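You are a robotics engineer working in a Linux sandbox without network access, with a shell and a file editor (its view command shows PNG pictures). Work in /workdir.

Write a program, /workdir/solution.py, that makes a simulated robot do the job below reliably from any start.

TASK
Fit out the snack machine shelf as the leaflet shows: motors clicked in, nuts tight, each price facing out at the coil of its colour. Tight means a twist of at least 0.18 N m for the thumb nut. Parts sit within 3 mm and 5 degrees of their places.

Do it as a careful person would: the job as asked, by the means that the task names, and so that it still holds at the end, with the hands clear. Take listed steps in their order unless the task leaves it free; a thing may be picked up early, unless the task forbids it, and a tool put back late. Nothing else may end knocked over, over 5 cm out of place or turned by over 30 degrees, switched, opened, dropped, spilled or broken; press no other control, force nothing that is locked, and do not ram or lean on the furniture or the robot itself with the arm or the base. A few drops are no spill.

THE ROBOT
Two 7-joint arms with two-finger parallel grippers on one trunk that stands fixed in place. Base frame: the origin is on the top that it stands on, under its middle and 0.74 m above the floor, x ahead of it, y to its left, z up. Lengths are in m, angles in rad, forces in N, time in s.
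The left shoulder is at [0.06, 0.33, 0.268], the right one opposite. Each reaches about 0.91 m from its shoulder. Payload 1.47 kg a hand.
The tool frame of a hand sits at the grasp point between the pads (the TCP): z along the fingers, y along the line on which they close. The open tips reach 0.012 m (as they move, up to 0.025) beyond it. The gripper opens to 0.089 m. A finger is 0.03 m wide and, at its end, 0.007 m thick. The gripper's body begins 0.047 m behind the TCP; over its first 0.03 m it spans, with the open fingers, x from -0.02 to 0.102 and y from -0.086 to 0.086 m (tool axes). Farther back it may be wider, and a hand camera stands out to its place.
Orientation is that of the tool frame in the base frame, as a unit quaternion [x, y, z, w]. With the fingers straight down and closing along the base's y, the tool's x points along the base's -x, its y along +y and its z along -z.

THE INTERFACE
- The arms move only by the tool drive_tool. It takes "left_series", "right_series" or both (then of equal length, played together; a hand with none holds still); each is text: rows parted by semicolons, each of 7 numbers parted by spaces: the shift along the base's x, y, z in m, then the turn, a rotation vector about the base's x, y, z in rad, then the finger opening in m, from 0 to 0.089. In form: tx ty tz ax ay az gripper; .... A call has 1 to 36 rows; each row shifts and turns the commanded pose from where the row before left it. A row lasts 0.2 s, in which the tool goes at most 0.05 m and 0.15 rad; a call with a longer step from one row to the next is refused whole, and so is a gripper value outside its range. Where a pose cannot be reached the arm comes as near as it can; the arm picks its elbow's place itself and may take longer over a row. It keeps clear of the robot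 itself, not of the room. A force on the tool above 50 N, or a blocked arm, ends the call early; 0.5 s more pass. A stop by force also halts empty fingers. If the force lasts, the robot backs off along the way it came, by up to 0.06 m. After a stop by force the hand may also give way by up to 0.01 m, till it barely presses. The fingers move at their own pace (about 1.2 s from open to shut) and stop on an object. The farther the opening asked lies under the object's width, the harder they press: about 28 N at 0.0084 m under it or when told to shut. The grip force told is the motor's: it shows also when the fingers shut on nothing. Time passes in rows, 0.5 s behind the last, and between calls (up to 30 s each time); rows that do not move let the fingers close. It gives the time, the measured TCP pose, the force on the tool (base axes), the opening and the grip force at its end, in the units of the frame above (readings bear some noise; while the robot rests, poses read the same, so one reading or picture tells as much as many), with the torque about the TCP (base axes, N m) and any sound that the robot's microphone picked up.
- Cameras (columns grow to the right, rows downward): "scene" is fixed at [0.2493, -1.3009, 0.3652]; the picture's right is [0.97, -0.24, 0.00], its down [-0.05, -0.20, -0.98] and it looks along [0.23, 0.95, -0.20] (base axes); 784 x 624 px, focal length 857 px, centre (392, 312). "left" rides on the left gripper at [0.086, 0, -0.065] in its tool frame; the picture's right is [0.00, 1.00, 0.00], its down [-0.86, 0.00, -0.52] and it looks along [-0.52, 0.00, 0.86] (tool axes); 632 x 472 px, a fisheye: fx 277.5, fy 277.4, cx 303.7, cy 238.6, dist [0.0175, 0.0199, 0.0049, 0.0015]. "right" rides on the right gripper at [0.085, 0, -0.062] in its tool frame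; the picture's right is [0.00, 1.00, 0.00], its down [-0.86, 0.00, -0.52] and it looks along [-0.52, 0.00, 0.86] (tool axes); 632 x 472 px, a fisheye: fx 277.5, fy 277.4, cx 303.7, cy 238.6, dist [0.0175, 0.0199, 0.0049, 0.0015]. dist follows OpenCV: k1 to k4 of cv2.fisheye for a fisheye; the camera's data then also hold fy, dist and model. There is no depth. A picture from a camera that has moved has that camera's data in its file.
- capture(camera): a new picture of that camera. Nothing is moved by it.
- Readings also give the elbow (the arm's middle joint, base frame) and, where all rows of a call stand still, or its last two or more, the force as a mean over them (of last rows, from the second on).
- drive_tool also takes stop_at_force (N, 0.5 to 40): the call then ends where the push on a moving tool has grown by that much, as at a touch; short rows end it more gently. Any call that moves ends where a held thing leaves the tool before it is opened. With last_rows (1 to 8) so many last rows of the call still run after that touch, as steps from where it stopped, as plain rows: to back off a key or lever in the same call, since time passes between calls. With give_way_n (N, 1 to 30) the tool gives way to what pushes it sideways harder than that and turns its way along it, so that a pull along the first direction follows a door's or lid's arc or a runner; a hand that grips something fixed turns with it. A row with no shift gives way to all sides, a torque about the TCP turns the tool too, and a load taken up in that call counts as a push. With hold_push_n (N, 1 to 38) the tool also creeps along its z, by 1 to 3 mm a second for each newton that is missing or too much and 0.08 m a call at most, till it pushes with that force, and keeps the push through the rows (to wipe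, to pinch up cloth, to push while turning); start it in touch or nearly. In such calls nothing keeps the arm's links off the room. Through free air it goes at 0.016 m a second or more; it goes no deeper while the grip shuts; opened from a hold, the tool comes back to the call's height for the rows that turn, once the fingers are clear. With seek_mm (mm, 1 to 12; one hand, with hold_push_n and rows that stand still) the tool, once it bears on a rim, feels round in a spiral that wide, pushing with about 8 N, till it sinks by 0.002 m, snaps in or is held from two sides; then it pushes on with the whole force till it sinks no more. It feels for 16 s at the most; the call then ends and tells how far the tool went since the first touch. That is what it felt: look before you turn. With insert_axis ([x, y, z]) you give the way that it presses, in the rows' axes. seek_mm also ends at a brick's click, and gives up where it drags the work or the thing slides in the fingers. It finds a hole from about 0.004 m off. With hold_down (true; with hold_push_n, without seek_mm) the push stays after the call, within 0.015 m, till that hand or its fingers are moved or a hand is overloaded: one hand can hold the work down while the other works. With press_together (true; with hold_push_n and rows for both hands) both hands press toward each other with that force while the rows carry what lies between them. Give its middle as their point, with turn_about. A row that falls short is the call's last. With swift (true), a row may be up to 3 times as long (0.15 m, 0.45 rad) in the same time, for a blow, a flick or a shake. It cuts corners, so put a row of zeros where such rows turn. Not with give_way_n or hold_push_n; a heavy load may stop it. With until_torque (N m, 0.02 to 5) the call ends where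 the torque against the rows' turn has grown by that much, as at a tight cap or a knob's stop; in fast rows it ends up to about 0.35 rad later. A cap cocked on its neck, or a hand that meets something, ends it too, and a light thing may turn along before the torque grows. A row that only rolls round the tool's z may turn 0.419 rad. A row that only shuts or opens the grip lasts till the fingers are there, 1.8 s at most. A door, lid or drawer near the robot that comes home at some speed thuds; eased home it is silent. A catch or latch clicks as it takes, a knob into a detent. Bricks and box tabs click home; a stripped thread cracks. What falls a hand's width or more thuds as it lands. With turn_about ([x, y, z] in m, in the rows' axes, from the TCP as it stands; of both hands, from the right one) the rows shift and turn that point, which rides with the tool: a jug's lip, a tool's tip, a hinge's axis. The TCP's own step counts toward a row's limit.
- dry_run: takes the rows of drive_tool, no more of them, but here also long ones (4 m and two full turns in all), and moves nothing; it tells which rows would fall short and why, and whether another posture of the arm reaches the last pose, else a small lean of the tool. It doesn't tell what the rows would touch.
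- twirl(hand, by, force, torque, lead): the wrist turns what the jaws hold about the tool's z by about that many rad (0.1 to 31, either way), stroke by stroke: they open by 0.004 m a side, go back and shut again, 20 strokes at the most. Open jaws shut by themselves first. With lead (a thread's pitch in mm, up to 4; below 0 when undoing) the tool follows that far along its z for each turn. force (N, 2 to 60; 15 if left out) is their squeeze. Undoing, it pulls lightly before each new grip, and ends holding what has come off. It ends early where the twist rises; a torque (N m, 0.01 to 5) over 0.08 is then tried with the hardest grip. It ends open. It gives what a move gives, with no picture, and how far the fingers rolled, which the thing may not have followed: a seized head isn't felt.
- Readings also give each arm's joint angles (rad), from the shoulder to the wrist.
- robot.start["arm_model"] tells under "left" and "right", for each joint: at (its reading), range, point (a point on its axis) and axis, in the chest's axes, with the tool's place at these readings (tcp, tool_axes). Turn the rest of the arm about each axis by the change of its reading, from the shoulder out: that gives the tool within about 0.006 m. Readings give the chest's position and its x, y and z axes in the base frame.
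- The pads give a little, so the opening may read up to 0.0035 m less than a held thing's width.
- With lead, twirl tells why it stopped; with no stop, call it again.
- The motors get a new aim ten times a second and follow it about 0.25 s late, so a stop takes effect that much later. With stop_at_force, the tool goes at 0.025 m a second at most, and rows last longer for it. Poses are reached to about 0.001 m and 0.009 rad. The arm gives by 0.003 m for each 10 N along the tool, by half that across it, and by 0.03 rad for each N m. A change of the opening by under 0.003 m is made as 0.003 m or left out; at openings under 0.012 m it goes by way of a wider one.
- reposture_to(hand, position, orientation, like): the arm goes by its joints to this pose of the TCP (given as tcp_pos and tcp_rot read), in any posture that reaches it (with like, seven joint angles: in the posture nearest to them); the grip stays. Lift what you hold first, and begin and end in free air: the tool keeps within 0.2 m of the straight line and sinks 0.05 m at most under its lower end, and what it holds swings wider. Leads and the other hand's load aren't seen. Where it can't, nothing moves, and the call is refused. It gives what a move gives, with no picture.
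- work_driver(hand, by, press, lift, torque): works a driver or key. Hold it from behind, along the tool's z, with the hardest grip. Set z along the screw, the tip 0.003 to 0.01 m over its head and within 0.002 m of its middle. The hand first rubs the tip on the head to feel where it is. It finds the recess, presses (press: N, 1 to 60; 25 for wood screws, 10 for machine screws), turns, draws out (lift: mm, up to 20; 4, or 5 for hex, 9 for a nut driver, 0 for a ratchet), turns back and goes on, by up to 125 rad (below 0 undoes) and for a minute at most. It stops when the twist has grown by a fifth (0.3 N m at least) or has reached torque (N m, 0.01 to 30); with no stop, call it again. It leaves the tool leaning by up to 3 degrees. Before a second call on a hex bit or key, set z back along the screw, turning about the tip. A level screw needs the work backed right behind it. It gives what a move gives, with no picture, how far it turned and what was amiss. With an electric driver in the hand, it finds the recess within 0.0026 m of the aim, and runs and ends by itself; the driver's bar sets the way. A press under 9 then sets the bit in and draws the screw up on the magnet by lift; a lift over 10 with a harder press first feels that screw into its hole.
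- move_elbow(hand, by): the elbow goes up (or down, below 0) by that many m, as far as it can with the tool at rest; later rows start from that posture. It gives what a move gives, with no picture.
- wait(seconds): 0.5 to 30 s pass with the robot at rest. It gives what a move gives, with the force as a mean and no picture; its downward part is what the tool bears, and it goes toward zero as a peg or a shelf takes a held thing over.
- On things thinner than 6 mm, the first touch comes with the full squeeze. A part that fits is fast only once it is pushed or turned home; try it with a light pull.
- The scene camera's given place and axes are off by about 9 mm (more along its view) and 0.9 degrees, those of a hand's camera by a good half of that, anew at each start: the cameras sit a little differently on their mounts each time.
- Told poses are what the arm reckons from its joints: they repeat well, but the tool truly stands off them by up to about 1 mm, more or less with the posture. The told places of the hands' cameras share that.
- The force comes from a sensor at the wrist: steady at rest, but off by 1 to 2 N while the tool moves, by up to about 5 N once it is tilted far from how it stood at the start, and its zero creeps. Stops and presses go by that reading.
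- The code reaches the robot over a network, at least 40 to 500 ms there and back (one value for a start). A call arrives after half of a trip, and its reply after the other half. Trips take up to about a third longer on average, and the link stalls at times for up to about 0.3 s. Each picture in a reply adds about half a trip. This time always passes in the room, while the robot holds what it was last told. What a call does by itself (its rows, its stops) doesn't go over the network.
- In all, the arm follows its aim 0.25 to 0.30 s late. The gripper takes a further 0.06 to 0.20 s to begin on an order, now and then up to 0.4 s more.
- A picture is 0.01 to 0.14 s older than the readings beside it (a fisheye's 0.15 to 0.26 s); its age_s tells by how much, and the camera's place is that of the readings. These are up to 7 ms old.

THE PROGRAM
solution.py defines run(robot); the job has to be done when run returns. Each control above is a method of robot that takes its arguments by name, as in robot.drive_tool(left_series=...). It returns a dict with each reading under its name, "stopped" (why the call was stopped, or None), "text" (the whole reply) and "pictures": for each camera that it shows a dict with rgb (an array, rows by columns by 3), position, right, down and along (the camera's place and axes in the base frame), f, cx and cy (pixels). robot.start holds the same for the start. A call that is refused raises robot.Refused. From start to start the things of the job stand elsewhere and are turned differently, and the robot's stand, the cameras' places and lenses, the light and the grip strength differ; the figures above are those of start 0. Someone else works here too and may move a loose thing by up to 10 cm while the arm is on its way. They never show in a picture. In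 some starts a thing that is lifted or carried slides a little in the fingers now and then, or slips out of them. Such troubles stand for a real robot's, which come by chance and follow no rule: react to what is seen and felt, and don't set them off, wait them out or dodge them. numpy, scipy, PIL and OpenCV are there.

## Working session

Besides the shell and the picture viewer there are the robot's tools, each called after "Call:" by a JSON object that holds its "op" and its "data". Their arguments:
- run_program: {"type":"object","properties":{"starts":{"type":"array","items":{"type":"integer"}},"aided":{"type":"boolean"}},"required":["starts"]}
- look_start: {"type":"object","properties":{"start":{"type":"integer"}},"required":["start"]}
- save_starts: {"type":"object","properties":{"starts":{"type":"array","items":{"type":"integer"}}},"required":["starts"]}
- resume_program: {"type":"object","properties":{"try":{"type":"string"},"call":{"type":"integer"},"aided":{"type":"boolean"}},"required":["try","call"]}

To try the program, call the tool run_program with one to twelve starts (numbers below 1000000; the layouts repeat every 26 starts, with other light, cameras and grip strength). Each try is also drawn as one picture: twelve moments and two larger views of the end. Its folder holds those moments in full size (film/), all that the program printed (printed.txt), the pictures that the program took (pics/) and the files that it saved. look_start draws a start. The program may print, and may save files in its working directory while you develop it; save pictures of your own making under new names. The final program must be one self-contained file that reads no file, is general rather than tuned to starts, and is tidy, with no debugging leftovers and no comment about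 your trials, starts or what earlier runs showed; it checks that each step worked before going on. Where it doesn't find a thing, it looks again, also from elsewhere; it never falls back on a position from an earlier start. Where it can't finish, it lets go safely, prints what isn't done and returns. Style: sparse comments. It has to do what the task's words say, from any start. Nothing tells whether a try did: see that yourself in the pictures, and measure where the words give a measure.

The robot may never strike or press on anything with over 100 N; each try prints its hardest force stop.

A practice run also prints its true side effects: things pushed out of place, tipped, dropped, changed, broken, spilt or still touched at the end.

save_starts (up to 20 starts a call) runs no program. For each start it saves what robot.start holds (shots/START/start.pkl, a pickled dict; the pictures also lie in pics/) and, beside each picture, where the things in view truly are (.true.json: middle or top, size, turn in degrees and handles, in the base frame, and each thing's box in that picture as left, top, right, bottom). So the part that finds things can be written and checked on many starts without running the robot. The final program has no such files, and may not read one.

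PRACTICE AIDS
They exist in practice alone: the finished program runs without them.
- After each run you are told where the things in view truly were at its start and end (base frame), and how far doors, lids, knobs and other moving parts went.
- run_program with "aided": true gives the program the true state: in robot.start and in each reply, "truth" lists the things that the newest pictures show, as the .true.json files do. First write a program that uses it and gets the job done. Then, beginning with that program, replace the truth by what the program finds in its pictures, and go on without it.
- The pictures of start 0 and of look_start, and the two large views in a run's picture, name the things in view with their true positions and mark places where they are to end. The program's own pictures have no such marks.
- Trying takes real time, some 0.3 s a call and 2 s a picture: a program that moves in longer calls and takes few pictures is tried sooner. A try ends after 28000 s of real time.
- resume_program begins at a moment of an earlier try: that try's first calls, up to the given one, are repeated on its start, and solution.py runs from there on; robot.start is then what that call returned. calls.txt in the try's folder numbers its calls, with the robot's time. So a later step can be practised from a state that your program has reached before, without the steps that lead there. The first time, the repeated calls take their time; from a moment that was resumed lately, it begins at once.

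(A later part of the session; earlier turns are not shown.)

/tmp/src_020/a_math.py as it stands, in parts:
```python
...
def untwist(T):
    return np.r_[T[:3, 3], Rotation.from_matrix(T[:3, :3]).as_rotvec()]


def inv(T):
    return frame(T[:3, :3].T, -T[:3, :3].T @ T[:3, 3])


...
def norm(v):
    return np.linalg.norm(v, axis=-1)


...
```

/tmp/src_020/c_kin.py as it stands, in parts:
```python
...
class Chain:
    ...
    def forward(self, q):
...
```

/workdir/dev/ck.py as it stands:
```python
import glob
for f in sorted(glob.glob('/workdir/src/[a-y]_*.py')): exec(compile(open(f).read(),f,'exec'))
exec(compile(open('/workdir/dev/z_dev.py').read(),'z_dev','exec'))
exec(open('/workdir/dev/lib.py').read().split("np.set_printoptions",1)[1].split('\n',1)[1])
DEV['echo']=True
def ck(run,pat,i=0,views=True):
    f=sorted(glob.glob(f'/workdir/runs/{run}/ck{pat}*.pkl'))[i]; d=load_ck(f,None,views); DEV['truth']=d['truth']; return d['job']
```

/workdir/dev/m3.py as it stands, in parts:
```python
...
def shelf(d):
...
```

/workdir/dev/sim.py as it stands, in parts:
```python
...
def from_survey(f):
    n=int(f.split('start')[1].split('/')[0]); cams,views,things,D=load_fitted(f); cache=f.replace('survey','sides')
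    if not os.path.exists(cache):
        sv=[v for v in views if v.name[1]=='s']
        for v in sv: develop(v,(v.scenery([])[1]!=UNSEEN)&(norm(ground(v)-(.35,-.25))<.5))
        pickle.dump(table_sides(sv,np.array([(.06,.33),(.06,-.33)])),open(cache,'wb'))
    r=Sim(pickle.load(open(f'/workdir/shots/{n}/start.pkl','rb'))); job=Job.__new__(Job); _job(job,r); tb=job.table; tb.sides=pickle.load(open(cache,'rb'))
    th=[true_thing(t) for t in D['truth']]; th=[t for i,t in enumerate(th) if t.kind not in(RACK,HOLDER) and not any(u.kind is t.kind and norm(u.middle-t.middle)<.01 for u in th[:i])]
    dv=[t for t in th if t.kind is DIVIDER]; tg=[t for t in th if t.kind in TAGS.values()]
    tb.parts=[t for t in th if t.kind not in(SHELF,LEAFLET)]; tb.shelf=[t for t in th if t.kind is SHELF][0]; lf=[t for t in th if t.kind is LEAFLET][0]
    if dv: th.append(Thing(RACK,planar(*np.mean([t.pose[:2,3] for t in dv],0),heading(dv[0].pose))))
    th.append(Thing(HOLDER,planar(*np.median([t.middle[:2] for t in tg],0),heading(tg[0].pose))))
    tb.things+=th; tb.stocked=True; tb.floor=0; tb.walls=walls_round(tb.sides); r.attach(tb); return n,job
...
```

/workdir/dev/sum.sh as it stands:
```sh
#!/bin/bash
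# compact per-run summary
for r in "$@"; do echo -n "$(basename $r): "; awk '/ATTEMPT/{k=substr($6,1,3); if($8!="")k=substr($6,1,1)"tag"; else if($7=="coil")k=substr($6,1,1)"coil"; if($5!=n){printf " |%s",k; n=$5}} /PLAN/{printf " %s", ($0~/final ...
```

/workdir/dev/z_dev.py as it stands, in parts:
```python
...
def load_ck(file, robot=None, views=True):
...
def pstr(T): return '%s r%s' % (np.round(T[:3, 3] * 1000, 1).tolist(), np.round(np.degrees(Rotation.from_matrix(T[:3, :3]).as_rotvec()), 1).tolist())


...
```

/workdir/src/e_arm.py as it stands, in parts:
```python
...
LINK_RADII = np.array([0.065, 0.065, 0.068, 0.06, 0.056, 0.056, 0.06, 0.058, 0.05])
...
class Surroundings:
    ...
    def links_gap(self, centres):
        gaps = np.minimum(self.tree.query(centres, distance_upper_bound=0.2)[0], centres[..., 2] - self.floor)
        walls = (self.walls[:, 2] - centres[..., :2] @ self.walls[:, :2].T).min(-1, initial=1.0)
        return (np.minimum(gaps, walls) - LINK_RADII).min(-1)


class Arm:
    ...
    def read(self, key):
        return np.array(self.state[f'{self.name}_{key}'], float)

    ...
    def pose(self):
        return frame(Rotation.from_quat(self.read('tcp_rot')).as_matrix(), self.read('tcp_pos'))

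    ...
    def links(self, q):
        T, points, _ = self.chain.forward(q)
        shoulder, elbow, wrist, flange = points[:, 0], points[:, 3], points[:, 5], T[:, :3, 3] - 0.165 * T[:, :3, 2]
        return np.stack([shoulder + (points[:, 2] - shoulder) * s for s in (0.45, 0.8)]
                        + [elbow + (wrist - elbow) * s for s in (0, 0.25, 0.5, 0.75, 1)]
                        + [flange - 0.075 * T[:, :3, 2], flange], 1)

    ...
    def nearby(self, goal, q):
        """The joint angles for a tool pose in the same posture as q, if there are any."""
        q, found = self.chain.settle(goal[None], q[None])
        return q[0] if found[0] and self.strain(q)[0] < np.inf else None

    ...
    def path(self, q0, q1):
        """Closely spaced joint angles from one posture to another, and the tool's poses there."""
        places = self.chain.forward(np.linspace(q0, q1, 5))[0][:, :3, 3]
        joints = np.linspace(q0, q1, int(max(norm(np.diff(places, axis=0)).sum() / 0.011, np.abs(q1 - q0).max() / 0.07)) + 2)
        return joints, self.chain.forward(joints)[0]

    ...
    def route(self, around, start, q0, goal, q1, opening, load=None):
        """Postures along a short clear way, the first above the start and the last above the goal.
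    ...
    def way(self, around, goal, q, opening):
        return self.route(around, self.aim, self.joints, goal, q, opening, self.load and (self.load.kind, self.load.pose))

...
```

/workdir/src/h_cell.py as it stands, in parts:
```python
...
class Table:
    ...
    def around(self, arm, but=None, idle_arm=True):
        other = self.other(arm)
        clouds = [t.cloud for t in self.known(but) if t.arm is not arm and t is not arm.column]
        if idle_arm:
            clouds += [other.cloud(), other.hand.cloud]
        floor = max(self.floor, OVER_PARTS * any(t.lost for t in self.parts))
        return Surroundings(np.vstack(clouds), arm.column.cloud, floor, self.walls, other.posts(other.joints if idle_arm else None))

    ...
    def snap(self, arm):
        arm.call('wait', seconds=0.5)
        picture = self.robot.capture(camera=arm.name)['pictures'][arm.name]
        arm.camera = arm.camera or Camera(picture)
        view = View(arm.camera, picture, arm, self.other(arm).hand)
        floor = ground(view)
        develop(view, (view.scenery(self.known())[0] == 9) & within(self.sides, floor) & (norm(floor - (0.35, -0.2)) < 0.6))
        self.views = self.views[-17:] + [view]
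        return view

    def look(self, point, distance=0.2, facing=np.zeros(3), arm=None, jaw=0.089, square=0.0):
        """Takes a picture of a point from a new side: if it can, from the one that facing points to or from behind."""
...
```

```bash
cd /workdir; dev/sum.sh runs/021_*; tail -12 runs/021_start39/log.txt | cut -c1-220; cat > dev/t13.py <<'EOF'
exec(open('/workdir/dev/ck.py').read())
for run,pat in (('021_start39','*_end'),('021_start40','*_end'),('021_start32','*_end')):
    job=ck(run,pat,views=False); tb=job.table
    print(run, tb.sides.round(3).tolist(), tb.walls.round(3).tolist(), sep='\n')
    for a in tb.arms.values(): print(a.name,a.joints,pstr(a.pose))
EOF
OMP_NUM_THREADS=1 python3 dev/t13.py; grep -n -B2 "blocked" runs/021_start40/log.txt | grep -v SNAG | cut -c1-200 | head -40
```

```text
021_start32:  |div F 12.1 Si |div Fi |mot r [bring:the measured one@148] r F |mot r F |mot [plan:to take it@240] [plan:to take it@248] [plan:to take it@251] [plan:to take it@254] [plan:to take it@257] [plan:to take it@260] [plan:to take it@263] [plan:to take it@266] [plan:to take it@273] [plan:to take it@282] [plan:to take it@287] [plan:to take it@290] [plan:to take it@297] [plan:to take it@300] END t596 c150 227
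021_start35:  |div Fi |div Fi |mot r F |mot r F |mot r F 7.2 k |rcoil Fi |ycoil Fi |gcoil Fi |cov Fi |thu Fi |thu Fi |rtag Fi |ytag F 8.4 Sii |gtag Fi END t1257 c119 227
021_start36:  |div Fi |div Fi |mot r F |mot r r 4.1 [look:to look from@188] F 7.5 k |mot r F |rcoil Fi |ycoil Fi |gcoil Fi |cov Fi |thu Fii |thu F 3.2 S 2.8 ki |rtag Fi |ytag Fi |gtag F [bring:the measured one@478] Fi END t1356 c123 228
021_start39:  [look:the measured one@62] END t159 c112 184
021_start40:  |div Fi |div Fii |mot r [size_up:something has moved@143] r F |mot r F |mot r F |rcoil Fi |ycoil F [bring:the measured one@292] r r [bring:the measured one@329] r [bring:the measured one@350] r [bring:the measured one@371] r [bring:the measured one@392] r [bring:the measured one@413] r [size_up:something has moved@429] r [bring:the measured one@439] 17.1 S r [bring:the measured one@471] r [bring:the measured one@488] r [bring:the measured one@509] [bring:the measured one@511] r [size_up:something has moved@521] END t1120 c167 238
021_start41:  |div Fi |div Fi |mot F |mot r F |mot r F |rcoil Fi |ycoil Fi |gcoil Fi |cov Fi |thu Fi |thu Fi |rtag Fii |ytag Fii |gtag Fii END t1159 c105 226
51 t107 c42   . repos r 1r  [360.3, -50.6, 137.5] F [-0.2, 0.1, -0.2] op 88.9   
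52 t111 c42   . drive r 2r  [360.3, -50.2, 137.5] F [-0.3, 0.1, -0.2] op 45.1   
54 t114 c42 snap right
55 t114 c42   . repos r 1r  [303.4, -135.7, 137.3] F [-0.1, 0.2, -0.5] op 45.1   
56 t118 c42   . drive r 2r  [303.4, -135.6, 137.2] F [0.0, 0.0, -0.5] op 14.0   
58 t120 c42 snap right
59 t120 c111   . drive r 2r  [302.8, -135.7, 173.5] F [-0.2, 0.4, -0.2] op 14.0   
60 t151 c111   . repos r 1r  [311.1, -262.6, 330.2] F [-0.6, 0.1, -0.5] op 14.0   
61 t153 c111   . drive r 2r  [311.3, -262.4, 330.1] F [-0.4, 0.2, -0.4] op 14.0   
62 t154 c112   . repos l 1r  [42.6, 152.3, 359.6] F [0.6, 0.2, 0.3] op 88.6  stopped (left hand): the arm was blocked (forearm on something outside); the commanded pose is now the measure 
62 t159 c112 SNAG in look stopped (left hand): the arm was blocked (forearm on something outside); the commanded pose is now the measured one
62 t159 c112 END done 0 MB 184
021_start39
[[0.707, 0.707, 0.592], [-0.707, 0.707, 0.398], [-0.707, -0.707, 0.256], [0.707, -0.707, 0.995]]
[[0.707, 0.707, 0.617], [-0.707, 0.707, 0.518], [0.707, -0.707, 1.115]]
left [ 1.83 -1.31  0.02  2.58 -0.13  1.58 -1.92] [42.6, 152.3, 359.6] r[49.7, 161.5, -24.5]
right [ 0.23 -0.75  0.02  2.38  0.02  1.52  1.28] [311.3, -262.5, 330.1] r[156.1, -89.7, -0.2]
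021_start40
[[0.707, 0.707, 0.588], [-0.707, 0.707, 0.299], [-0.707, -0.707, 0.26], [0.707, -0.707, 1.094]]
[[0.707, 0.707, 0.613], [-0.707, 0.707, 0.419], [0.707, -0.707, 1.214]]
left [ 0.76  0.01  0.12  2.1  -0.28  1.47 -0.3 ] [338.6, 99.1, 200.6] r[-125.1, 92.4, 27.8]
right [-0.01 -0.45  0.01  1.86  0.01  1.74  1.3 ] [379.4, -330.1, 441.0] r[143.3, -108.9, -0.2]
021_start32
[[0.707, 0.707, 0.585], [-0.707, 0.707, 0.299], [-0.707, -0.707, 0.26], [0.707, -0.707, 1.098]]
[[0.707, 0.707, 0.61], [-0.707, 0.707, 0.419], [0.707, -0.707, 1.218]]
left [-0.26 -0.76 -0.01  2.38 -0.    1.52  1.3 ] [310.8, 397.4, 330.3] r[128.1, 126.3, 0.0]
right [-0.7   0.32  0.07  1.68 -0.1   1.48 -0.2 ] [431.8, -626.9, 200.1] r[-170.2, 34.0, 29.9]
378-327 t724 c128   . drive l 3r {'stop_at_force': 14} [273.9, 172.5, 76.0] F [1.0, -0.3, -1.1] op 3.9   
379-328 t725 c128   . drive l 4r  [273.3, 173.4, 166.3] F [1.1, 0.1, -1.8] op 3.9   
380:329 t727 c128   . repos l 1r  [230.9, 206.0, 151.7] F [0.3, 0.0, -0.7] op 3.9  stopped (left hand): the arm was blocked (forearm on something outside); the commanded pose is now the measure 
--
402-348 t766 c132   . drive l 3r {'stop_at_force': 14} [273.3, 172.3, 77.2] F [1.1, -0.2, -1.3] op 3.9   
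403-349 t768 c132   . drive l 4r  [273.3, 173.0, 167.6] F [1.3, -0.4, -1.1] op 3.9   
404:350 t770 c132   . repos l 1r  [230.7, 207.2, 150.8] F [0.3, 0.1, -0.8] op 3.9  stopped (left hand): the arm was blocked (forearm on something outside); the commanded pose is now the measure 
--
426-369 t809 c134   . drive l 3r {'stop_at_force': 14} [273.4, 174.5, 77.4] F [0.9, 0.0, -1.2] op 3.9   
427-370 t810 c134   . drive l 4r  [273.6, 173.6, 167.6] F [1.2, -0.1, -1.7] op 3.9   
428:371 t812 c134   . repos l 1r  [230.9, 209.2, 152.7] F [0.3, 0.3, -1.1] op 3.9  stopped (left hand): the arm was blocked (forearm on something outside); the commanded pose is now the measure 
--
450-390 t852 c138   . drive l 3r {'stop_at_force': 14} [273.9, 173.5, 76.9] F [1.1, 0.4, -1.3] op 3.9   
451-391 t853 c138   . drive l 4r  [273.2, 174.8, 166.2] F [1.1, 0.3, -1.4] op 3.9   
452:392 t855 c138   . repos l 1r  [230.7, 210.1, 151.6] F [0.4, 0.4, -1.0] op 3.9  stopped (left hand): the arm was blocked (forearm on something outside); the commanded pose is now the measure 
--
474-411 t895 c141   . drive l 3r {'stop_at_force': 14} [274.0, 175.0, 76.5] F [0.8, 0.3, -1.4] op 3.9   
475-412 t896 c141   . drive l 3r  [273.6, 175.5, 146.5] F [1.1, 0.2, -1.2] op 3.9   
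476:413 t898 c141   . repos l 1r  [229.8, 216.5, 140.5] F [0.4, 0.7, -0.9] op 3.9  stopped (left hand): the arm was blocked (forearm on something outside); the commanded pose is now the measure 
--
506-437 t947 c148   . drive l 3r {'stop_at_force': 14} [276.5, 173.2, 69.7] F [1.3, 0.3, -1.6] op 3.9   
507-438 t949 c148   . drive l 4r  [276.3, 172.5, 159.3] F [1.4, 0.3, -1.6] op 3.9   
508:439 t950 c148   . repos l 1r  [228.0, 201.7, 142.6] F [0.2, 0.5, -1.0] op 3.9  stopped (left hand): the arm was blocked (forearm on something outside); the commanded pose is now the measure 
--
561-486 t1044 c158   . drive l 3r {'stop_at_force': 14} [319.8, 174.8, 69.4] F [1.3, 0.4, -1.5] op 3.9   
562-487 t1045 c159   . drive l 3r  [320.0, 175.2, 139.9] F [1.3, 0.2, -1.4] op 3.9   
563:488 t1047 c159   . repos l 1r  [251.3, 228.5, 147.2] F [0.4, 0.5, -1.0] op 3.9  stopped (left hand): the arm was blocked (forearm on something outside); the commanded pose is now the measure 
--
585-507 t1089 c162   . drive l 4r {'stop_at_force': 14} [320.4, 174.3, 69.6] F [1.4, 0.4, -1.6] op 3.9   
586-508 t1091 c162   . drive l 2r  [320.5, 174.5, 119.0] F [1.1, 0.3, -1.9] op 3.9   
587:509 t1092 c162   . repos l 1r  [257.4, 211.3, 151.8] F [0.2, 0.9, -1.2] op 3.9  stopped (left hand): the arm was blocked (forearm on something outside); the commanded pose is now the measure 
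```

View /workdir/runs/021_start40/film.png

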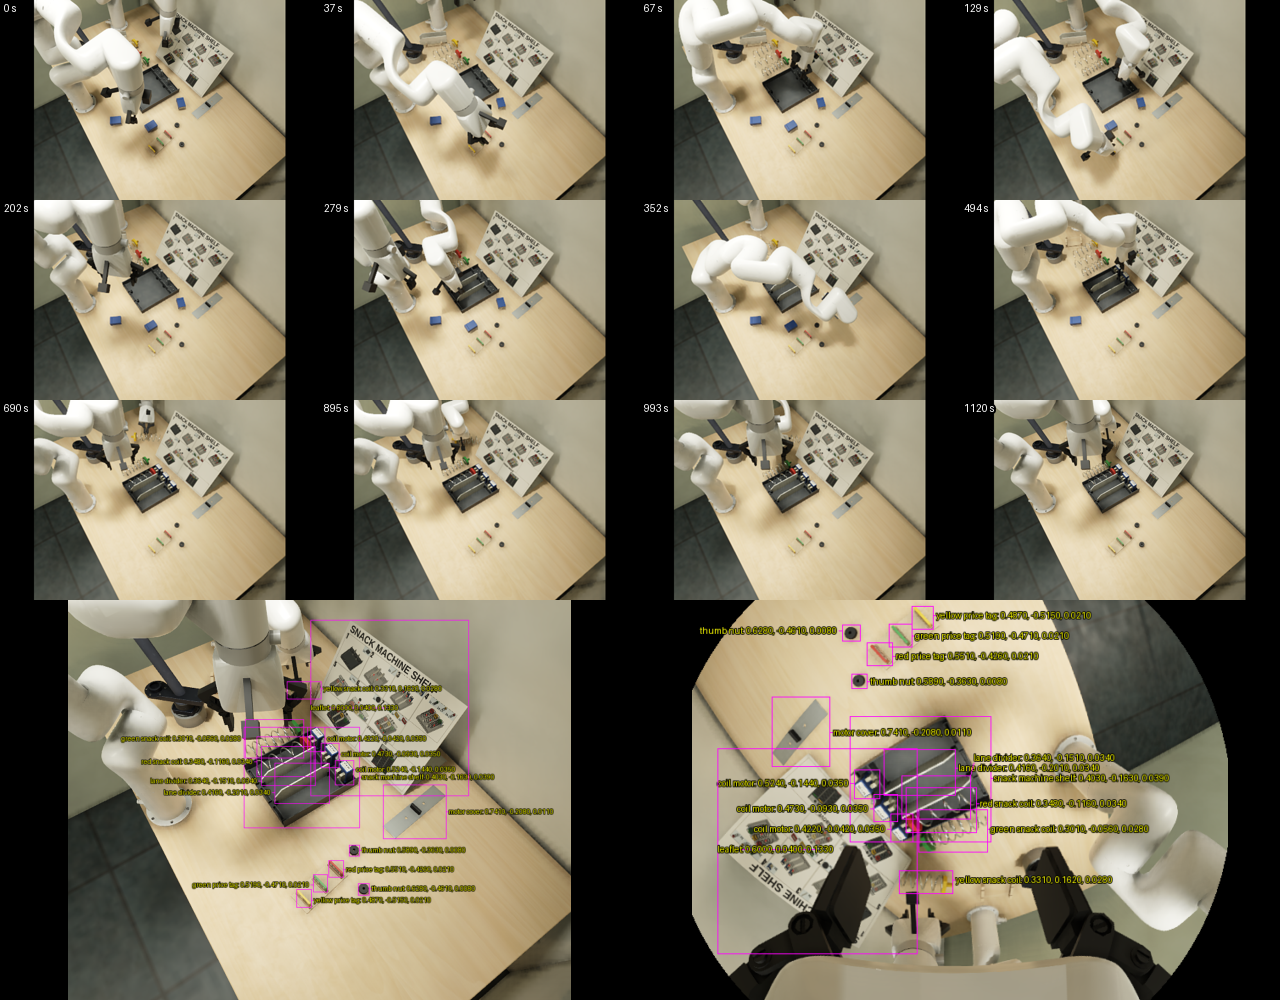

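```bash
cd /workdir; ls runs/021_start40 | grep "ck03[23]"; cat > dev/t13.py <<'EOF'
exec(open('/workdir/dev/ck.py').read())
def gaps(tb,a,q):
    c=a.links(q)[0]; return np.round(((tb.walls[:,2]-c[:,:2]@tb.walls[:,:2].T)-LINK_RADII[:,None]).T*1000)
job=ck('021_start39','*_end',views=False); tb=job.table; a=tb.arms['left']; print(a.joints,a.read('elbow'),a.links(a.joints)[0][2]); print(gaps(tb,a,a.joints))
job=ck('021_start39','0058',views=False); tb=job.table; a=tb.arms['left']; print(a.joints,a.read('elbow')); print(gaps(tb,a,a.joints))
for f in sorted(glob.glob('/workdir/runs/021_start40/ck0*_try*')):
    n=int(os.path.basename(f)[2:6])
    if n in (329,350,371,439,488,509):
        tb=load_ck(f,None,False)['job'].table; a=tb.arms['left']; print(n,a.joints,a.read('elbow'),a.links(a.joints)[0][2]); print(gaps(tb,a,a.joints)[:2])
EOF
OMP_NUM_THREADS=1 python3 dev/t13.py; python3 -c "
import pickle;s=pickle.load(open('/workdir/runs/021_start40/model.pkl','rb'));print(s.keys());print(s['arm_model']['left'])"; cat shots/13/pics/*scene.true.json | head -c 600; ls shots
```

```text
ck0322_snap.pkl
ck0329_try06.pkl
ck0333_snap.pkl
[ 1.83 -1.31  0.02  2.58 -0.13  1.58 -1.92] [0.13 0.59 0.39] [0.13 0.59 0.39]
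[[ 166.   80.   40.  114.  184.  251.  313.  379.  400.]
 [ 198.  148.  122.  167.  208.  245.  277.  317.  346.]
 [1305. 1355. 1375. 1346. 1313. 1276. 1236. 1200. 1187.]]
[ 2.36 -0.17  0.06  2.    0.29  1.42 -1.96] [0.06 0.33 0.57]
[[ 254.  236.  275.  370.  462.  550.  633.  710.  709.]
 [ 262.  262.  256.  258.  257.  251.  242.  241.  229.]
 [1241. 1241. 1241. 1255. 1264. 1270. 1271. 1276. 1304.]]
329 [ 0.54 -0.87  0.15  2.93  0.06  1.13 -0.69] [-0.11  0.42  0.5 ] [-0.11  0.42  0.5 ]
[[297. 316. 324. 316. 305. 290. 271. 259. 263.]
 [ 66. -10. -22.  69. 156. 239. 318. 394. 398.]]
350 [ 0.54 -0.87  0.14  2.93  0.06  1.13 -0.69] [-0.11  0.42  0.5 ] [-0.11  0.42  0.5 ]
[[297. 316. 323. 315. 304. 289. 269. 257. 262.]
 [ 66. -10. -22.  69. 156. 239. 318. 394. 397.]]
371 [ 0.55 -0.87  0.15  2.93  0.04  1.14 -0.7 ] [-0.11  0.42  0.5 ] [-0.11  0.42  0.5 ]
[[296. 315. 322. 316. 305. 290. 272. 261. 263.]
 [ 65. -11. -23.  68. 156. 239. 318. 395. 397.]]
439 [ 0.49 -0.87  0.22  2.96  0.13  1.09 -0.8 ] [-0.11  0.41  0.49] [-0.11  0.41  0.5 ]
[[302. 324. 336. 327. 314. 297. 277. 262. 266.]
 [ 66.  -9. -20.  70. 156. 238. 317. 392. 396.]]
488 [ 0.4  -0.86  0.14  2.95  0.06  1.09 -0.92] [-0.12  0.4   0.5 ] [-0.12  0.4   0.5 ]
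[[310. 339. 347. 328. 306. 279. 249. 226. 231.]
 [ 70.  -2. -12.  76. 160. 239. 315. 389. 393.]]
509 [ 0.39 -0.85  0.12  2.94  0.15  1.04 -1.05] [-0.11  0.4   0.5 ] [-0.11  0.4   0.5 ]
[[310. 340. 346. 326. 302. 274. 242. 215. 226.]
 [ 71.   0.  -9.  78. 161. 240. 315. 388. 398.]]
dict_keys(['stopped', 'text', 'time', 'left_tcp_pos', 'left_tcp_rot', 'left_wrist_force', 'left_moment', 'left_opening', 'left_grip_force', 'left_joint angles', 'left_elbow', 'right_tcp_pos', 'right_tcp_rot', 'right_wrist_force', 'right_moment', 'right_opening', 'right_grip_force', 'right_joint angles', 'right_elbow', 'chest position', 'chest axes', 'truth', 'arm_model'])
{'at': [0.47822, 0.17244, 0.23894, 1.74847, -0.04328, 1.22801, -2.41658], 'range': [[-3.05433, 3.05433], [-2.02458, 2.05949], [-3.05433, 3.05433], [-0.05236, 3.15905], [-3.05433, 3.05433], [-1.65806, 3.10669], [-3.05433, 3.05433]], 'point': [[0.06, 0.33, 0.0], [0.06, 0.33, 0.0], [0.1046, 0.3069, 0.2887], [0.1435, 0.2727, 0.2799], [0.4058, 0.0432, 0.2369], [0.4058, 0.0432, 0.2369], [0.4624, -0.0072, 0.1398]], 'axis': [[0.0, 0.0, -1.0], [0.4603, 0.8878, 0.0], [-0.1524, 0.079, -0.9852], [0.6541, 0.7553, -0.0406], [-0.7023, 0.6264, 0.3383], [0.6657, 0.7463, 0.0001], [0.0016, -0.0016, 1.0]], 'slides': [False, False, False, False, False, False, False], 'tcp': [0.4622, -0.007, -0.01], 'tool_axes': [[-1.0, 0.0033, 0.0016], [0.0033, 1.0, 0.0016], [-0.0016, 0.0016, -1.0]]}
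{"time_s": 0.0, "things": [{"name": "snack machine shelf", "centre": [0.323, -0.088, 0.039], "size": [0.222, 0.252, 0.077], "yaw": -44.0, "tilt": 0, "foot_top_z": [0.0, 0.077], "box": [246, 302, 465, 409]}, {"name": "red snack coil", "centre": [0.151, 0.087, 0.028], "size": [0.057, 0.195, 0.057], "yaw": -45.0, "tilt": 0, "foot_top_z": [-0.001, 0.056], "box": [204, 297, 297, 349]}, {"name": "red price tag", "centre": [0.542, -0.291, 0.021], "size": [0.046, 0.005, 0.032], "yaw": -62.0, "tilt": 0, "foot_top_z": [0.005, 0.037], "box": [524, 383, 554, 412]}, {"name": "yellow snack coil", "centre": 0
1
10
11
12
13
14
15
16
17
18
19
2
20
21
22
23
24
25
3
4
5
6
7
8
9
```

```bash
cd /workdir; awk '$1>=286 && $1<=335' runs/021_start40/log.txt | grep -v "snap \(left\|right\)" | cut -c1-170 | grep -v "drive . 1r"; cat > dev/t13.py <<'EOF'
exec(open('/workdir/dev/ck.py').read())
job=ck('021_start40','0329_try',views=False); e=job.errand; tb=job.table; a=e.arm
print(e.pick.q,e.put.q,pstr(e.pick.tool),pstr(e.put.hover))
ar=tb.around(a); q1=a.nearby(e.put.hover,e.put.q)
kn=a.route(ar,e.pick.tool,e.pick.q,e.put.hover,q1,.004,(e.kind,inv(e.pick.grasp.pose)))
for q in kn: print(q,pstr(a.chain.forward(q)[0][0]),ar.links_gap(a.links(q)))
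for x,y in zip(kn,kn[1:]):
    j,p=a.path(x,y); print(np.round(ar.links_gap(a.links(j))*1000)); print(np.round(p[::5,:3,3]*1000))
print(a.joints)
EOF
OMP_NUM_THREADS=1 python3 dev/t13.py
```

```text
286 t636 c120 refit True yellow coil [-0.0, 0.0, 0.2] [ 0.6 -1.3 -0. ] ERR [0.0, -0.0, -1.0] yaw-0 tilt 0/0
288 t638 c120   . drive r 16r {'stop_at_force': 5} [193.8, 113.5, 93.5] F [-0.3, -0.3, 0.1] op 17.9   
289 t642 c120   . drive r 13r {'stop_at_force': 5} [193.4, 112.9, 71.3] F [-0.4, -0.3, 0.1] op 17.9   
291 t647 c120   . drive r 3r {'stop_at_force': 14} [193.3, 112.7, 82.7] F [-0.3, -0.4, -0.5] op 3.9   
292 t649 c120   . drive r 16r  [219.8, 98.2, 137.9] F [-0.4, -0.4, 0.3] op 0.0  stopped in row 4 (right hand): the held thing left the tool; the commanded pose is now the
292 t650 c120 SNAG in bring stopped in row 4 (right hand): the held thing left the tool; the commanded pose is now the measured one
292 t650 c120 ATTEMPT 6 yellow coil
293 t652 c120 LOSE yellow coil
294 t652 c120   . drive r 2r  [220.0, 97.9, 168.2] F [-0.3, -0.5, 0.2] op 17.9   
295 t653 c120   . drive r 5r  [214.7, 78.1, 167.9] F [-0.3, -0.2, 0.2] op 88.3   
297 t658 c121 search yellow coil m361 l174 e0.63 c0.77 x806  ERR [0.0, -0.0, 0.0] yaw-0 tilt 135/135
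297 t658 c123 PLAN yellow coil rest pick left g69 c1.3 gape18 back85 put left g69 c20.9 gape18 back85 lift24
298 t658 c124   . repos r 1r  [310.7, -263.5, 330.4] F [0.0, -0.6, 0.7] op 88.3   
299 t664 c124   . drive r 2r  [310.5, -263.0, 330.2] F [-0.4, -0.3, 0.0] op 88.3   
300 t665 c124   . repos l 1r  [147.6, 93.8, 150.7] F [0.9, 0.3, 0.0] op 49.9   
301 t667 c124   . drive l 2r  [147.6, 93.8, 150.6] F [1.0, 0.3, -0.1] op 49.9   
303 t670 c124 refit True yellow coil [0.0, -0.0, -0.0] [-0.4  0.8  0. ] ERR [-0.0, 1.0, 0.0] yaw-0 tilt 135/135
305 t672 c124   . drive l 16r {'stop_at_force': 5} [134.3, 104.1, 92.1] F [0.9, 0.2, -0.1] op 17.9   
306 t676 c124   . drive l 13r {'stop_at_force': 5} [130.2, 107.1, 68.9] F [0.7, 0.3, -0.3] op 17.9   
308 t681 c124   . drive l 3r {'stop_at_force': 14} [129.8, 106.9, 81.0] F [1.0, 0.2, -1.5] op 3.9   
309 t682 c125   . drive l 36r  [287.4, 233.7, 73.2] F [-1.3, 1.5, 1.7] op 3.9   
311 t691 c125 gauge_load  [ 0.1 -0.  -0.5] [-0.3, 0.2, 0.9] ERR [-1.0, -1.0, 0.0] yaw-11 tilt 90/90
313 t693 c125   . drive l 3r {'stop_at_force': 3} [287.1, 234.2, 65.1] F [-1.2, 1.4, 1.7] op 3.9   
314 t694 c125   . drive l 11r {'stop_at_force': 3} [287.3, 233.5, 48.9] F [-0.9, 1.8, 2.8] op 3.9  stopped in row 11 (left hand): the force on the tool changed by as much
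314 t697 c125 lower short 0.7 off [ 0.7 -0.2  0.7]
316 t699 c125   . drive l 8r  [275.5, 306.5, 91.4] F [-1.1, 1.4, 2.6] op 17.9   
317 t703 c125 ATTEMPT 6 yellow coil
317 t703 c128 PLAN yellow coil rest pick left g33 c1.5 gape18 back85 put left g33 c9.8 gape18 back85 lift24
318 t703 c128   . drive l 2r  [275.1, 305.9, 141.6] F [-1.2, 1.4, 2.8] op 49.9   
319 t707 c128   . repos l 1r  [278.9, 129.9, 138.2] F [1.3, -0.4, 0.3] op 49.9   
320 t710 c128   . drive l 2r  [278.9, 130.3, 138.2] F [1.1, -0.5, 0.0] op 49.9   
322 t713 c128 refit True yellow coil [-0.0, 0.0, 0.1] [0.5 0.4 0. ] ERR [-0.0, 0.0, 0.0] yaw-166 tilt 90/90
324 t715 c128   . drive l 16r {'stop_at_force': 5} [274.2, 161.7, 86.2] F [1.2, -0.4, 0.1] op 17.9   
325 t719 c128   . drive l 13r {'stop_at_force': 5} [273.5, 173.0, 64.4] F [1.0, -0.3, 0.1] op 17.9   
327 t724 c128   . drive l 3r {'stop_at_force': 14} [273.9, 172.5, 76.0] F [1.0, -0.3, -1.1] op 3.9   
328 t725 c128   . drive l 4r  [273.3, 173.4, 166.3] F [1.1, 0.1, -1.8] op 3.9   
329 t727 c128   . repos l 1r  [230.9, 206.0, 151.7] F [0.3, 0.0, -0.7] op 3.9  stopped (left hand): the arm was blocked (forearm on something outside); the commanded pose
329 t730 c128 SNAG in bring stopped (left hand): the arm was blocked (forearm on something outside); the commanded pose is now the measured one
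329 t730 c128 ATTEMPT 6 yellow coil
331 t732 c128   . drive l 8r  [272.7, 172.5, 114.3] F [1.1, -0.2, -0.9] op 3.9   
333 t736 c128 gauge_load  [-0.2 -0.1 -0.4] [0.2, 1.1, 0.9] ERR [-1.0, 1.0, 1.0] yaw80 tilt 89/90
335 t737 c128   . drive l 5r {'stop_at_force': 3} [273.2, 171.8, 97.2] F [1.1, -0.3, -0.9] op 3.9   
[ 0.85 -0.02  0.    2.59 -0.32  1.04 -0.15] [-0.21  0.04  0.    2.91  1.18  1.11 -2.74] [272.9, 172.8, 64.4] r[-127.6, 89.4, 28.8] [258.5, 195.5, 72.7] r[93.3, -83.9, 43.4]
[ 0.87 -0.28  0.    2.46 -0.27  1.43 -0.25] [272.9, 172.8, 184.4] r[-127.6, 89.4, 28.8] [0.1]
[-0.3  -0.54  0.    2.97  0.95  1.41 -2.28] [258.5, 195.5, 162.7] r[93.3, -83.9, 43.4] [0.07]
[98. 96. 94. 92. 91. 89. 87. 86. 85. 84. 83. 82. 81. 81. 81. 81. 81. 82. 82. 83. 84. 85. 87. 87. 83. 81. 78. 76. 75. 74. 74.]
[[273. 173. 184.]
 [245. 201. 165.]
 [220. 211. 153.]
 [206. 207. 148.]
 [209. 197. 149.]
 [227. 190. 154.]
 [259. 195. 163.]]
[ 0.54 -0.87  0.15  2.93  0.06  1.13 -0.69]
```

```bash
cd /workdir; cat >> dev/t13.py <<'EOF'
print(pstr(a.pose), pstr(a.chain.forward(a.joints)[0][0]))
j,p=a.path(kn[0],kn[1])
for q,T in list(zip(j,p))[::3]: print(q,pstr(T), np.degrees(norm(untwist(inv(T)@a.pose)[3:])))
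tb2=ck('021_start40','0322',views=False).table; print(tb2.arms['left'].joints)
EOF
OMP_NUM_THREADS=1 python3 dev/t13.py | tail -14; grep -n "^32[0-9] " runs/021_start40/calls.txt
```

```text
[ 0.54 -0.87  0.15  2.93  0.06  1.13 -0.69]
[230.9, 206.0, 151.7] r[-140.6, 106.7, 5.1] [230.8, 205.8, 151.5] r[-140.5, 106.9, 5.1]
[ 0.87 -0.28  0.    2.46 -0.27  1.43 -0.25] [272.9, 172.8, 184.4] r[-127.6, 89.4, 28.8] 25.5754014035928
[ 0.75 -0.31  0.    2.51 -0.15  1.42 -0.45] [256.1, 192.4, 171.7] r[-132.1, 96.8, 38.4] 24.559848645261795
[ 0.64 -0.33  0.    2.56 -0.02  1.42 -0.66] [239.2, 204.7, 161.8] r[-137.7, 105.1, 45.1] 25.97648443206297
[ 0.52 -0.36  0.    2.61  0.1   1.42 -0.86] [224.1, 210.4, 154.7] r[128.9, -102.0, -42.9] 29.323069830808095
[ 0.4  -0.38  0.    2.66  0.22  1.42 -1.06] [212.8, 210.5, 150.2] r[119.8, -98.0, -36.5] 33.87670001616801
[ 0.28 -0.41  0.    2.71  0.34  1.42 -1.27] [206.3, 206.7, 148.0] r[112.1, -94.3, -27.2] 39.06250984433773
[ 0.17 -0.44  0.    2.76  0.46  1.42 -1.47] [205.7, 200.8, 148.0] r[105.7, -91.2, -15.7] 44.509154464449615
[ 0.05 -0.46  0.    2.82  0.58  1.41 -1.67] [211.1, 194.9, 149.8] r[100.7, -88.5, -2.5] 49.9870377507069
[-0.07 -0.49  0.    2.87  0.7   1.41 -1.88] [222.3, 190.9, 153.0] r[97.0, -86.4, 12.0] 55.350755446486716
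[-0.18 -0.52  0.    2.92  0.82  1.41 -2.08] [238.6, 190.5, 157.4] r[94.5, -84.9, 27.4] 60.504225514013584
[-0.3  -0.54  0.    2.97  0.95  1.41 -2.28] [258.5, 195.5, 162.7] r[93.3, -83.9, 43.4] 65.3816365025534
[ 0.86 -0.08  0.07  2.4  -0.25  1.3  -0.18]
320:320 711.3 s drive_tool
321:321 712.6 s wait
322:322 713.0 s capture
323:323 714.8 s drive_tool
324:324 718.8 s drive_tool
325:325 722.2 s drive_tool
326:326 723.8 s drive_tool
327:327 725.1 s drive_tool
328:328 726.9 s drive_tool
329:329 730.4 s reposture_to
```

```bash
cd /workdir; cat > dev/t13.py <<'EOF'
exec(open('/workdir/dev/ck.py').read())
job=ck('021_start39','0058'); tb=job.table; a=tb.arms['left']
end=ck('021_start39','*_end',views=False).table
tb.state.update({k:v for k,v in end.state.items() if k.startswith('right')}); tb.arms['right'].aim=tb.arms['right'].pose
def tr(s,around,goal,q,jaw=None):
    kn=s.way(around,goal,q,.089); print(s.name)
    for q in kn: print(q,pstr(s.chain.forward(q)[0][0]),around.links_gap(s.links(q)))
    raise SystemExit
Arm.travel=tr
_r=Arm.route
def rt(s,ar,st,q0,g,q1,*a):
    t=time.time(); r=_r(s,ar,st,q0,g,q1,*a); print('route',s.name,q1,r and len(r),round(time.time()-t,1)); return r
Arm.route=rt
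tb.look(tb.shelf.pose[:3,3],0.23,Z,a,0.089)
EOF
OMP_NUM_THREADS=1 python3 dev/t13.py | tail -24; head -40 runs/021_start39/log.txt | cut -c1-150 | grep -v snap
```

```text
route left [ 1.02  0.25  0.    1.83 -0.01  1.12 -0.15] None 1.7
route left [ 1.3   0.34  0.    1.76 -0.32  1.24 -0.92] None 1.8
route left [0.85 0.65 0.   1.26 0.15 1.55 0.43] None 2.3
route left [ 1.28  0.61  0.    1.23 -0.22  1.58 -0.66] None 2.5
route left [ 1.17  0.85  0.    0.81 -0.14  1.8  -0.41] None 2.1
route left [ 1.07  0.26  0.    1.68 -0.03  1.25 -0.49] None 2.3
route left [ 1.03  0.29  0.    1.64 -0.01  1.26 -0.15] None 2.8
route left [ 1.11  0.2   0.    1.75 -0.04  1.22 -0.84] None 1.9
route left [0.83 0.82 0.   0.87 0.15 1.77 0.44] None 2.2
route left [ 1.4   0.13  0.    1.95 -0.37  1.17 -1.18] None 1.9
route left [0.98 0.28 0.   1.64 0.01 1.26 0.19] None 2.5
route left [ 1.31  0.77  0.    0.86 -0.21  1.79 -0.67] None 1.7
route left [ 1.09  0.32  0.    1.47 -0.02  1.4  -0.48] None 2.5
route left [ 1.03  0.36  0.    1.41 -0.01  1.42 -0.14] None 3.2
route left [ 1.14  0.24  0.    1.58 -0.04  1.36 -0.82] None 2.2
route left [0.98 0.35 0.   1.42 0.01 1.42 0.19] None 3.8
route left [ 1.17  0.14  0.    1.71 -0.05  1.31 -1.17] None 1.8
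route left [ 1.17 -0.71  0.    2.7  -0.18  0.84 -2.66] 3 0.4
route left [ 1.17 -0.71  0.    2.7  -0.18  0.84 -2.66] 3 0.5
route left [ 1.17 -0.71  0.    2.7  -0.18  0.84 -2.66] 3 0.4
left
[ 2.36 -0.17  0.06  1.99  0.3   1.42 -1.96] [-289.0, 113.5, 310.6] r[-91.8, -137.3, -13.8] [0.08]
[ 1.88 -1.38  0.    2.62 -0.2   1.61 -1.85] [57.0, 158.6, 349.6] r[45.8, 160.8, -24.7] [0.03]
[ 1.17 -0.71  0.    2.7  -0.18  0.84 -2.66] [214.4, 21.4, 248.1] r[61.7, 148.9, -10.9] [0.11]
1 t0 c1   . drive l 3r  [461.2, 35.4, 319.2] F [-0.3, 0.3, -0.4] op 88.9   
2 t1 c1   . drive r 2r  [426.3, -302.2, 320.3] F [0.1, 0.3, -0.3] op 88.9   
3 t2 c1   . repos r 1r  [359.8, -560.3, 320.0] F [-0.2, 0.1, -0.6] op 88.9   
4 t6 c1   . drive r 2r  [359.8, -560.3, 319.9] F [0.0, 0.2, -0.4] op 88.9   
7 t8 c1   . repos l 1r  [420.3, -19.8, 319.5] F [0.5, 0.4, 0.5] op 88.9   
8 t12 c1   . drive l 2r  [420.3, -20.1, 319.8] F [0.6, 0.4, 0.6] op 88.9   
11 t14 c1   . repos l 1r  [159.7, -50.4, 320.2] F [0.0, 0.4, 0.3] op 88.9   
12 t16 c1   . drive l 2r  [160.2, -50.2, 320.2] F [-0.1, 0.3, 0.3] op 88.9   
15 t18 c1   . repos l 1r  [389.7, 119.3, 319.8] F [-0.1, 0.5, 0.3] op 88.9   
16 t21 c1   . drive l 2r  [389.7, 119.9, 319.5] F [0.0, 0.3, -0.1] op 29.7   
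19 t25 c2   . drive l 8r  [300.1, 190.3, 319.9] F [0.1, 0.2, 0.0] op 88.6   
22 t30 c2   . repos r 1r  [550.1, -519.6, 320.0] F [-0.2, 0.1, -0.8] op 88.9   
23 t31 c2   . drive r 2r  [549.9, -519.8, 319.8] F [-0.2, -0.1, -0.7] op 59.8   
26 t34 c2   . repos r 1r  [530.6, -240.8, 319.5] F [0.3, -0.2, -0.5] op 59.8   
27 t37 c2   . drive r 2r  [530.0, -239.5, 320.7] F [0.5, -0.2, -0.4] op 30.1   
30 t40 c2   . repos r 1r  [369.8, -119.6, 320.3] F [0.0, 0.1, -0.9] op 30.1   
31 t42 c2   . drive r 2r  [370.1, -119.7, 320.3] F [-0.1, -0.1, -1.0] op 88.9   
33 t45 c8 calibrate 0.62 ERR [0.0, 1.0, -1.0] yaw-0 tilt 0/0 [[-1.0, 0.4, 4.7, 2.1, 9.7, -0.1], [0.6, -0.1, -0.8, 3.6, 4.8, -7.4]]
33 t45 c9 search leaflet m3464 l3464 e0.30 c0.42 x5804  ERR [0.0, -4.0, -2.0] yaw-1 tilt 0/0
34 t45 c20   . repos r 1r  [320.1, -330.1, 330.0] F [-0.5, 0.0, -0.6] op 88.9   
35 t65 c20   . drive r 2r  [320.2, -329.9, 329.7] F [-0.2, 0.2, -0.6] op 88.9   
36 t66 c23   . drive l 4r  [299.6, 190.5, 410.0] F [0.1, 0.7, 0.1] op 88.6   
37 t70 c23   . repos l 1r  [37.3, 161.6, 451.8] F [-0.1, 0.7, -0.2] op 88.6   
38 t72 c23   . repos l 1r  [-90.1, 179.5, 366.5] F [0.1, 0.7, 0.1] op 88.6   
39 t74 c23   . repos l 1r  [-289.6, 113.1, 310.2] F [0.3, 0.5, -0.2] op 88.6   
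40 t76 c23   . drive l 2r  [-289.3, 113.6, 310.5] F [0.3, 0.6, -0.2] op 88.6   
42 t78 c24 search leaflet m3788 l3788 e0.36 c0.41 x6233  ERR [-16.0, 19.0, -2.0] yaw0 tilt 0/0
43 t78 c39   . repos r 1r  [420.4, 181.6, 307.5] F [-0.4, -0.1, -1.0] op 88.9   
44 t98 c39   . drive r 2r  [420.7, 180.6, 307.8] F [-0.2, 0.0, -0.7] op 88.9   
46 t100 c41 search leaflet m6325 l6325 e0.65 c0.36 x7155  ERR [-0.0, 0.0, -2.0] yaw0 tilt 0/0
```

View /workdir/runs/021_start39/film.png

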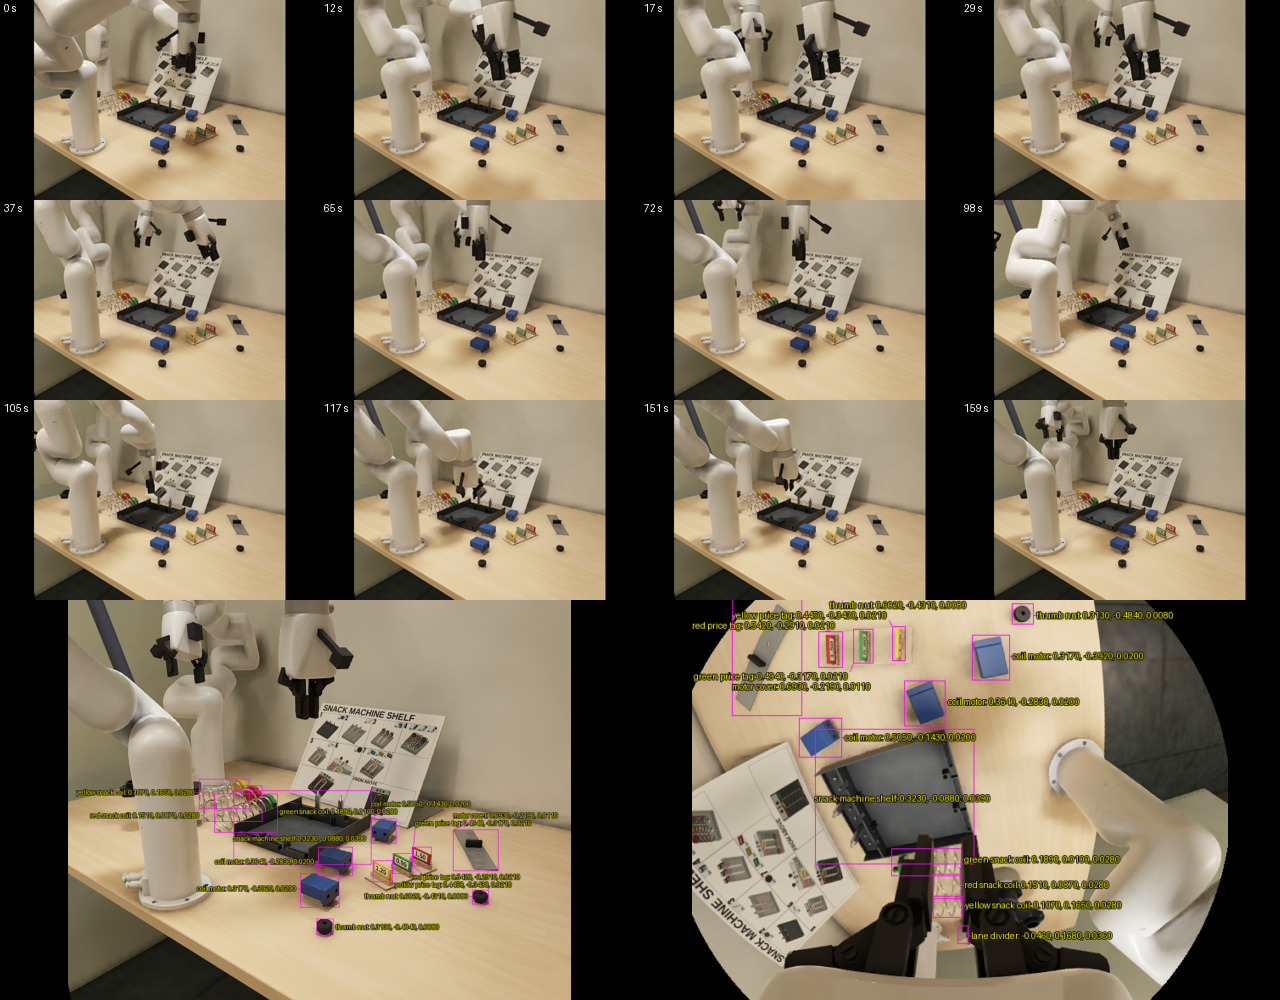

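```bash
cd /workdir; cat > dev/t16.py <<'EOF'
exec(open('/workdir/dev/ck.py').read())
tiles=[]
for n in map(int,sys.argv[1:]):
    s=pickle.load(open(f'/workdir/shots/{n}/start.pkl','rb')); p=s['pictures']['scene']; img=p['rgb'][...,::-1].copy()
    R=np.c_[p['right'],p['down'],p['along']]
    def pr(P):
        c=(np.array(P)-p['position'])@R; return c[...,:2]/c[...,2:]*p['f']+(p['cx'],p['cy']), c[...,2]
    for name in('left','right'):
        a=Arm(None,dict(s),name); T,pts,ax=a.chain.forward(a.joints)
        for c,r in zip(a.links(a.joints)[0],LINK_RADII):
            u,z=pr(c)
            if z>.1: cv2.circle(img,tuple(u.astype(int)),int(r*p['f']/z),(0,200,0),1)
        for j in(1,3,5):
            for k in(-.1,-.05,0,.05,.1):
                u,z=pr(pts[0,j]+k*ax[0,j])
                if z>.1: cv2.circle(img,tuple(u.astype(int)),3,(0,0,255) if k>0 else (255,0,0) if k<0 else (0,0,0),-1)
        print(n,name,pr(pts[0,3]),np.round(ax[0,3]@R,2))
    cv2.putText(img,str(n),(10,25),0,.8,(0,0,255),2); tiles.append(img)
cv2.imwrite('v/a.png',np.vstack([np.hstack(tiles[i:i+2]) for i in range(0,len(tiles),2)]))
EOF
OMP_NUM_THREADS=1 python3 dev/t16.py $(seq 0 25) | awk '{print}' | cut -c1-120
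```

```text
0 left (array([108.08,  22.76]), array(1.42)) [ 0.48 -0.15  0.87]
0 right (array([-15.93, -67.45]), array(0.87)) [ 0.82 -0.05  0.57]
1 left (array([-121.89, -130.88]), array(0.8)) [-0.09 -0.64  0.76]
1 right (array([17.05, 23.07]), array(0.47)) [-0.14 -0.55  0.82]
2 left (array([-160.44,  368.14]), array(0.25)) [-0.84 -0.45  0.29]
2 right (array([698.66, 228.31]), array(0.3)) [-0.29 -0.81  0.51]
3 left (array([ 151.9 , -220.44]), array(1.05)) [ 0.76 -0.44  0.47]
3 right (array([-155.06,  -82.04]), array(0.66)) [ 0.51 -0.5   0.7 ]
4 left (array([ 109.89, -109.44]), array(1.16)) [ 0.6  -0.3   0.74]
4 right (array([ -69.84, -171.83]), array(0.62)) [ 0.35 -0.14  0.93]
5 left (array([124.77, -10.43]), array(1.33)) [ 0.47 -0.18  0.87]
5 right (array([-34.69, -89.53]), array(0.81)) [ 0.31 -0.01  0.95]
6 left (array([127.14, -34.4 ]), array(1.25)) [ 0.56 -0.23  0.8 ]
6 right (array([ -85.21, -103.58]), array(0.73)) [ 0.28 -0.14  0.95]
7 left (array([ 224.49, -120.2 ]), array(1.17)) [ 0.57 -0.76  0.29]
7 right (array([162.46, 217.51]), array(1.02)) [ 0.33 -0.75  0.57]
8 left (array([-227.4 ,  -77.38]), array(0.74)) [-0.12 -0.91  0.39]
8 right (array([146.24, 421.54]), array(0.56)) [ 0.63 -0.73  0.26]
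9 left (array([-266.37,  371.32]), array(0.63)) [-0.63 -0.77  0.14]
9 right (array([297.92, 454.19]), array(0.61)) [-0.01 -0.99  0.13]
10 left (array([-192.48,  770.57]), array(0.48)) [-0.87 -0.46  0.17]
10 right (array([799.43, 341.52]), array(0.6)) [-0.66  0.34 -0.67]
11 left (array([  12.26, -171.02]), array(0.71)) [ 0.3  -0.87  0.4 ]
11 right (array([-46.72, 295.97]), array(0.55)) [ 0.1  -0.84  0.54]
12 left (array([136.6 , -81.78]), array(1.21)) [ 0.62 -0.3   0.72]
12 right (array([148.38, -58.29]), array(0.57)) [-0.18 -0.74  0.64]
13 left (array([207.76,  12.11]), array(1.29)) [ 0.57 -0.23  0.79]
13 right (array([108.23, -45.36]), array(0.76)) [0.25 0.05 0.97]
14 left (array([  97.83, -103.72]), array(1.08)) [ 0.44 -0.87  0.24]
14 right (array([ 71.22, 248.11]), array(0.95)) [ 0.19 -0.85  0.49]
15 left (array([-246.25,  551.49]), array(0.6)) [-0.72 -0.67  0.19]
15 right (array([507.42, 572.7 ]), array(0.59)) [-0.12 -0.97  0.23]
16 left (array([  86.16, -210.46]), array(0.81)) [ 0.65 -0.73  0.23]
16 right (array([ 11.52, 177.19]), array(0.66)) [ 0.3  -0.81  0.51]
17 left (array([  0.21, 350.76]), array(0.95)) [-0.67 -0.66  0.33]
17 right (array([438.26, 460.82]), array(0.89)) [-0.78 -0.45  0.44]
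18 left (array([-161.97,  279.56]), array(0.64)) [-0.44 -0.86  0.26]
18 right (array([748.8 , 741.82]), array(0.58)) [-0.91  0.03 -0.41]
19 left (array([-134.61,   51.41]), array(0.7)) [-0.2  -0.93  0.3 ]
19 right (array([254.04, 468.8 ]), array(0.59)) [-0.28 -0.82  0.5 ]
20 left (array([-47.45, 267.62]), array(0.63)) [-0.62 -0.71  0.35]
20 right (array([915.24, 590.24]), array(0.6)) [-0.67  0.31 -0.67]
21 left (array([ 26.17, -84.03]), array(0.71)) [ 0.39 -0.89  0.24]
21 right (array([ 36.04, 296.19]), array(0.59)) [ 0.09 -0.88  0.46]
22 left (array([  83.85, -120.81]), array(1.13)) [ 0.44 -0.85  0.31]
22 right (array([153.79, 523.85]), array(0.96)) [-0.59 -0.61 -0.53]
23 left (array([-98.86, 355.05]), array(0.58)) [-0.74 -0.65  0.2 ]
23 right (array([429.99, 444.64]), array(0.55)) [-0.79 -0.46  0.39]
24 left (array([-132.48,   30.37]), array(1.1)) [-0.02 -0.93  0.37]
24 right (array([159.26, 328.55]), array(0.94)) [ 0.62 -0.73  0.28]
25 left (array([144.9 , -79.15]), array(1.22)) [ 0.66 -0.22  0.72]
25 right (array([ 55.33, -39.18]), array(0.62)) [-0.18 -0.8   0.58]
```

```bash
cd /workdir; OMP_NUM_THREADS=1 python3 dev/t16.py 9 19 8 24 >/dev/null
```

```text
(no output)
```

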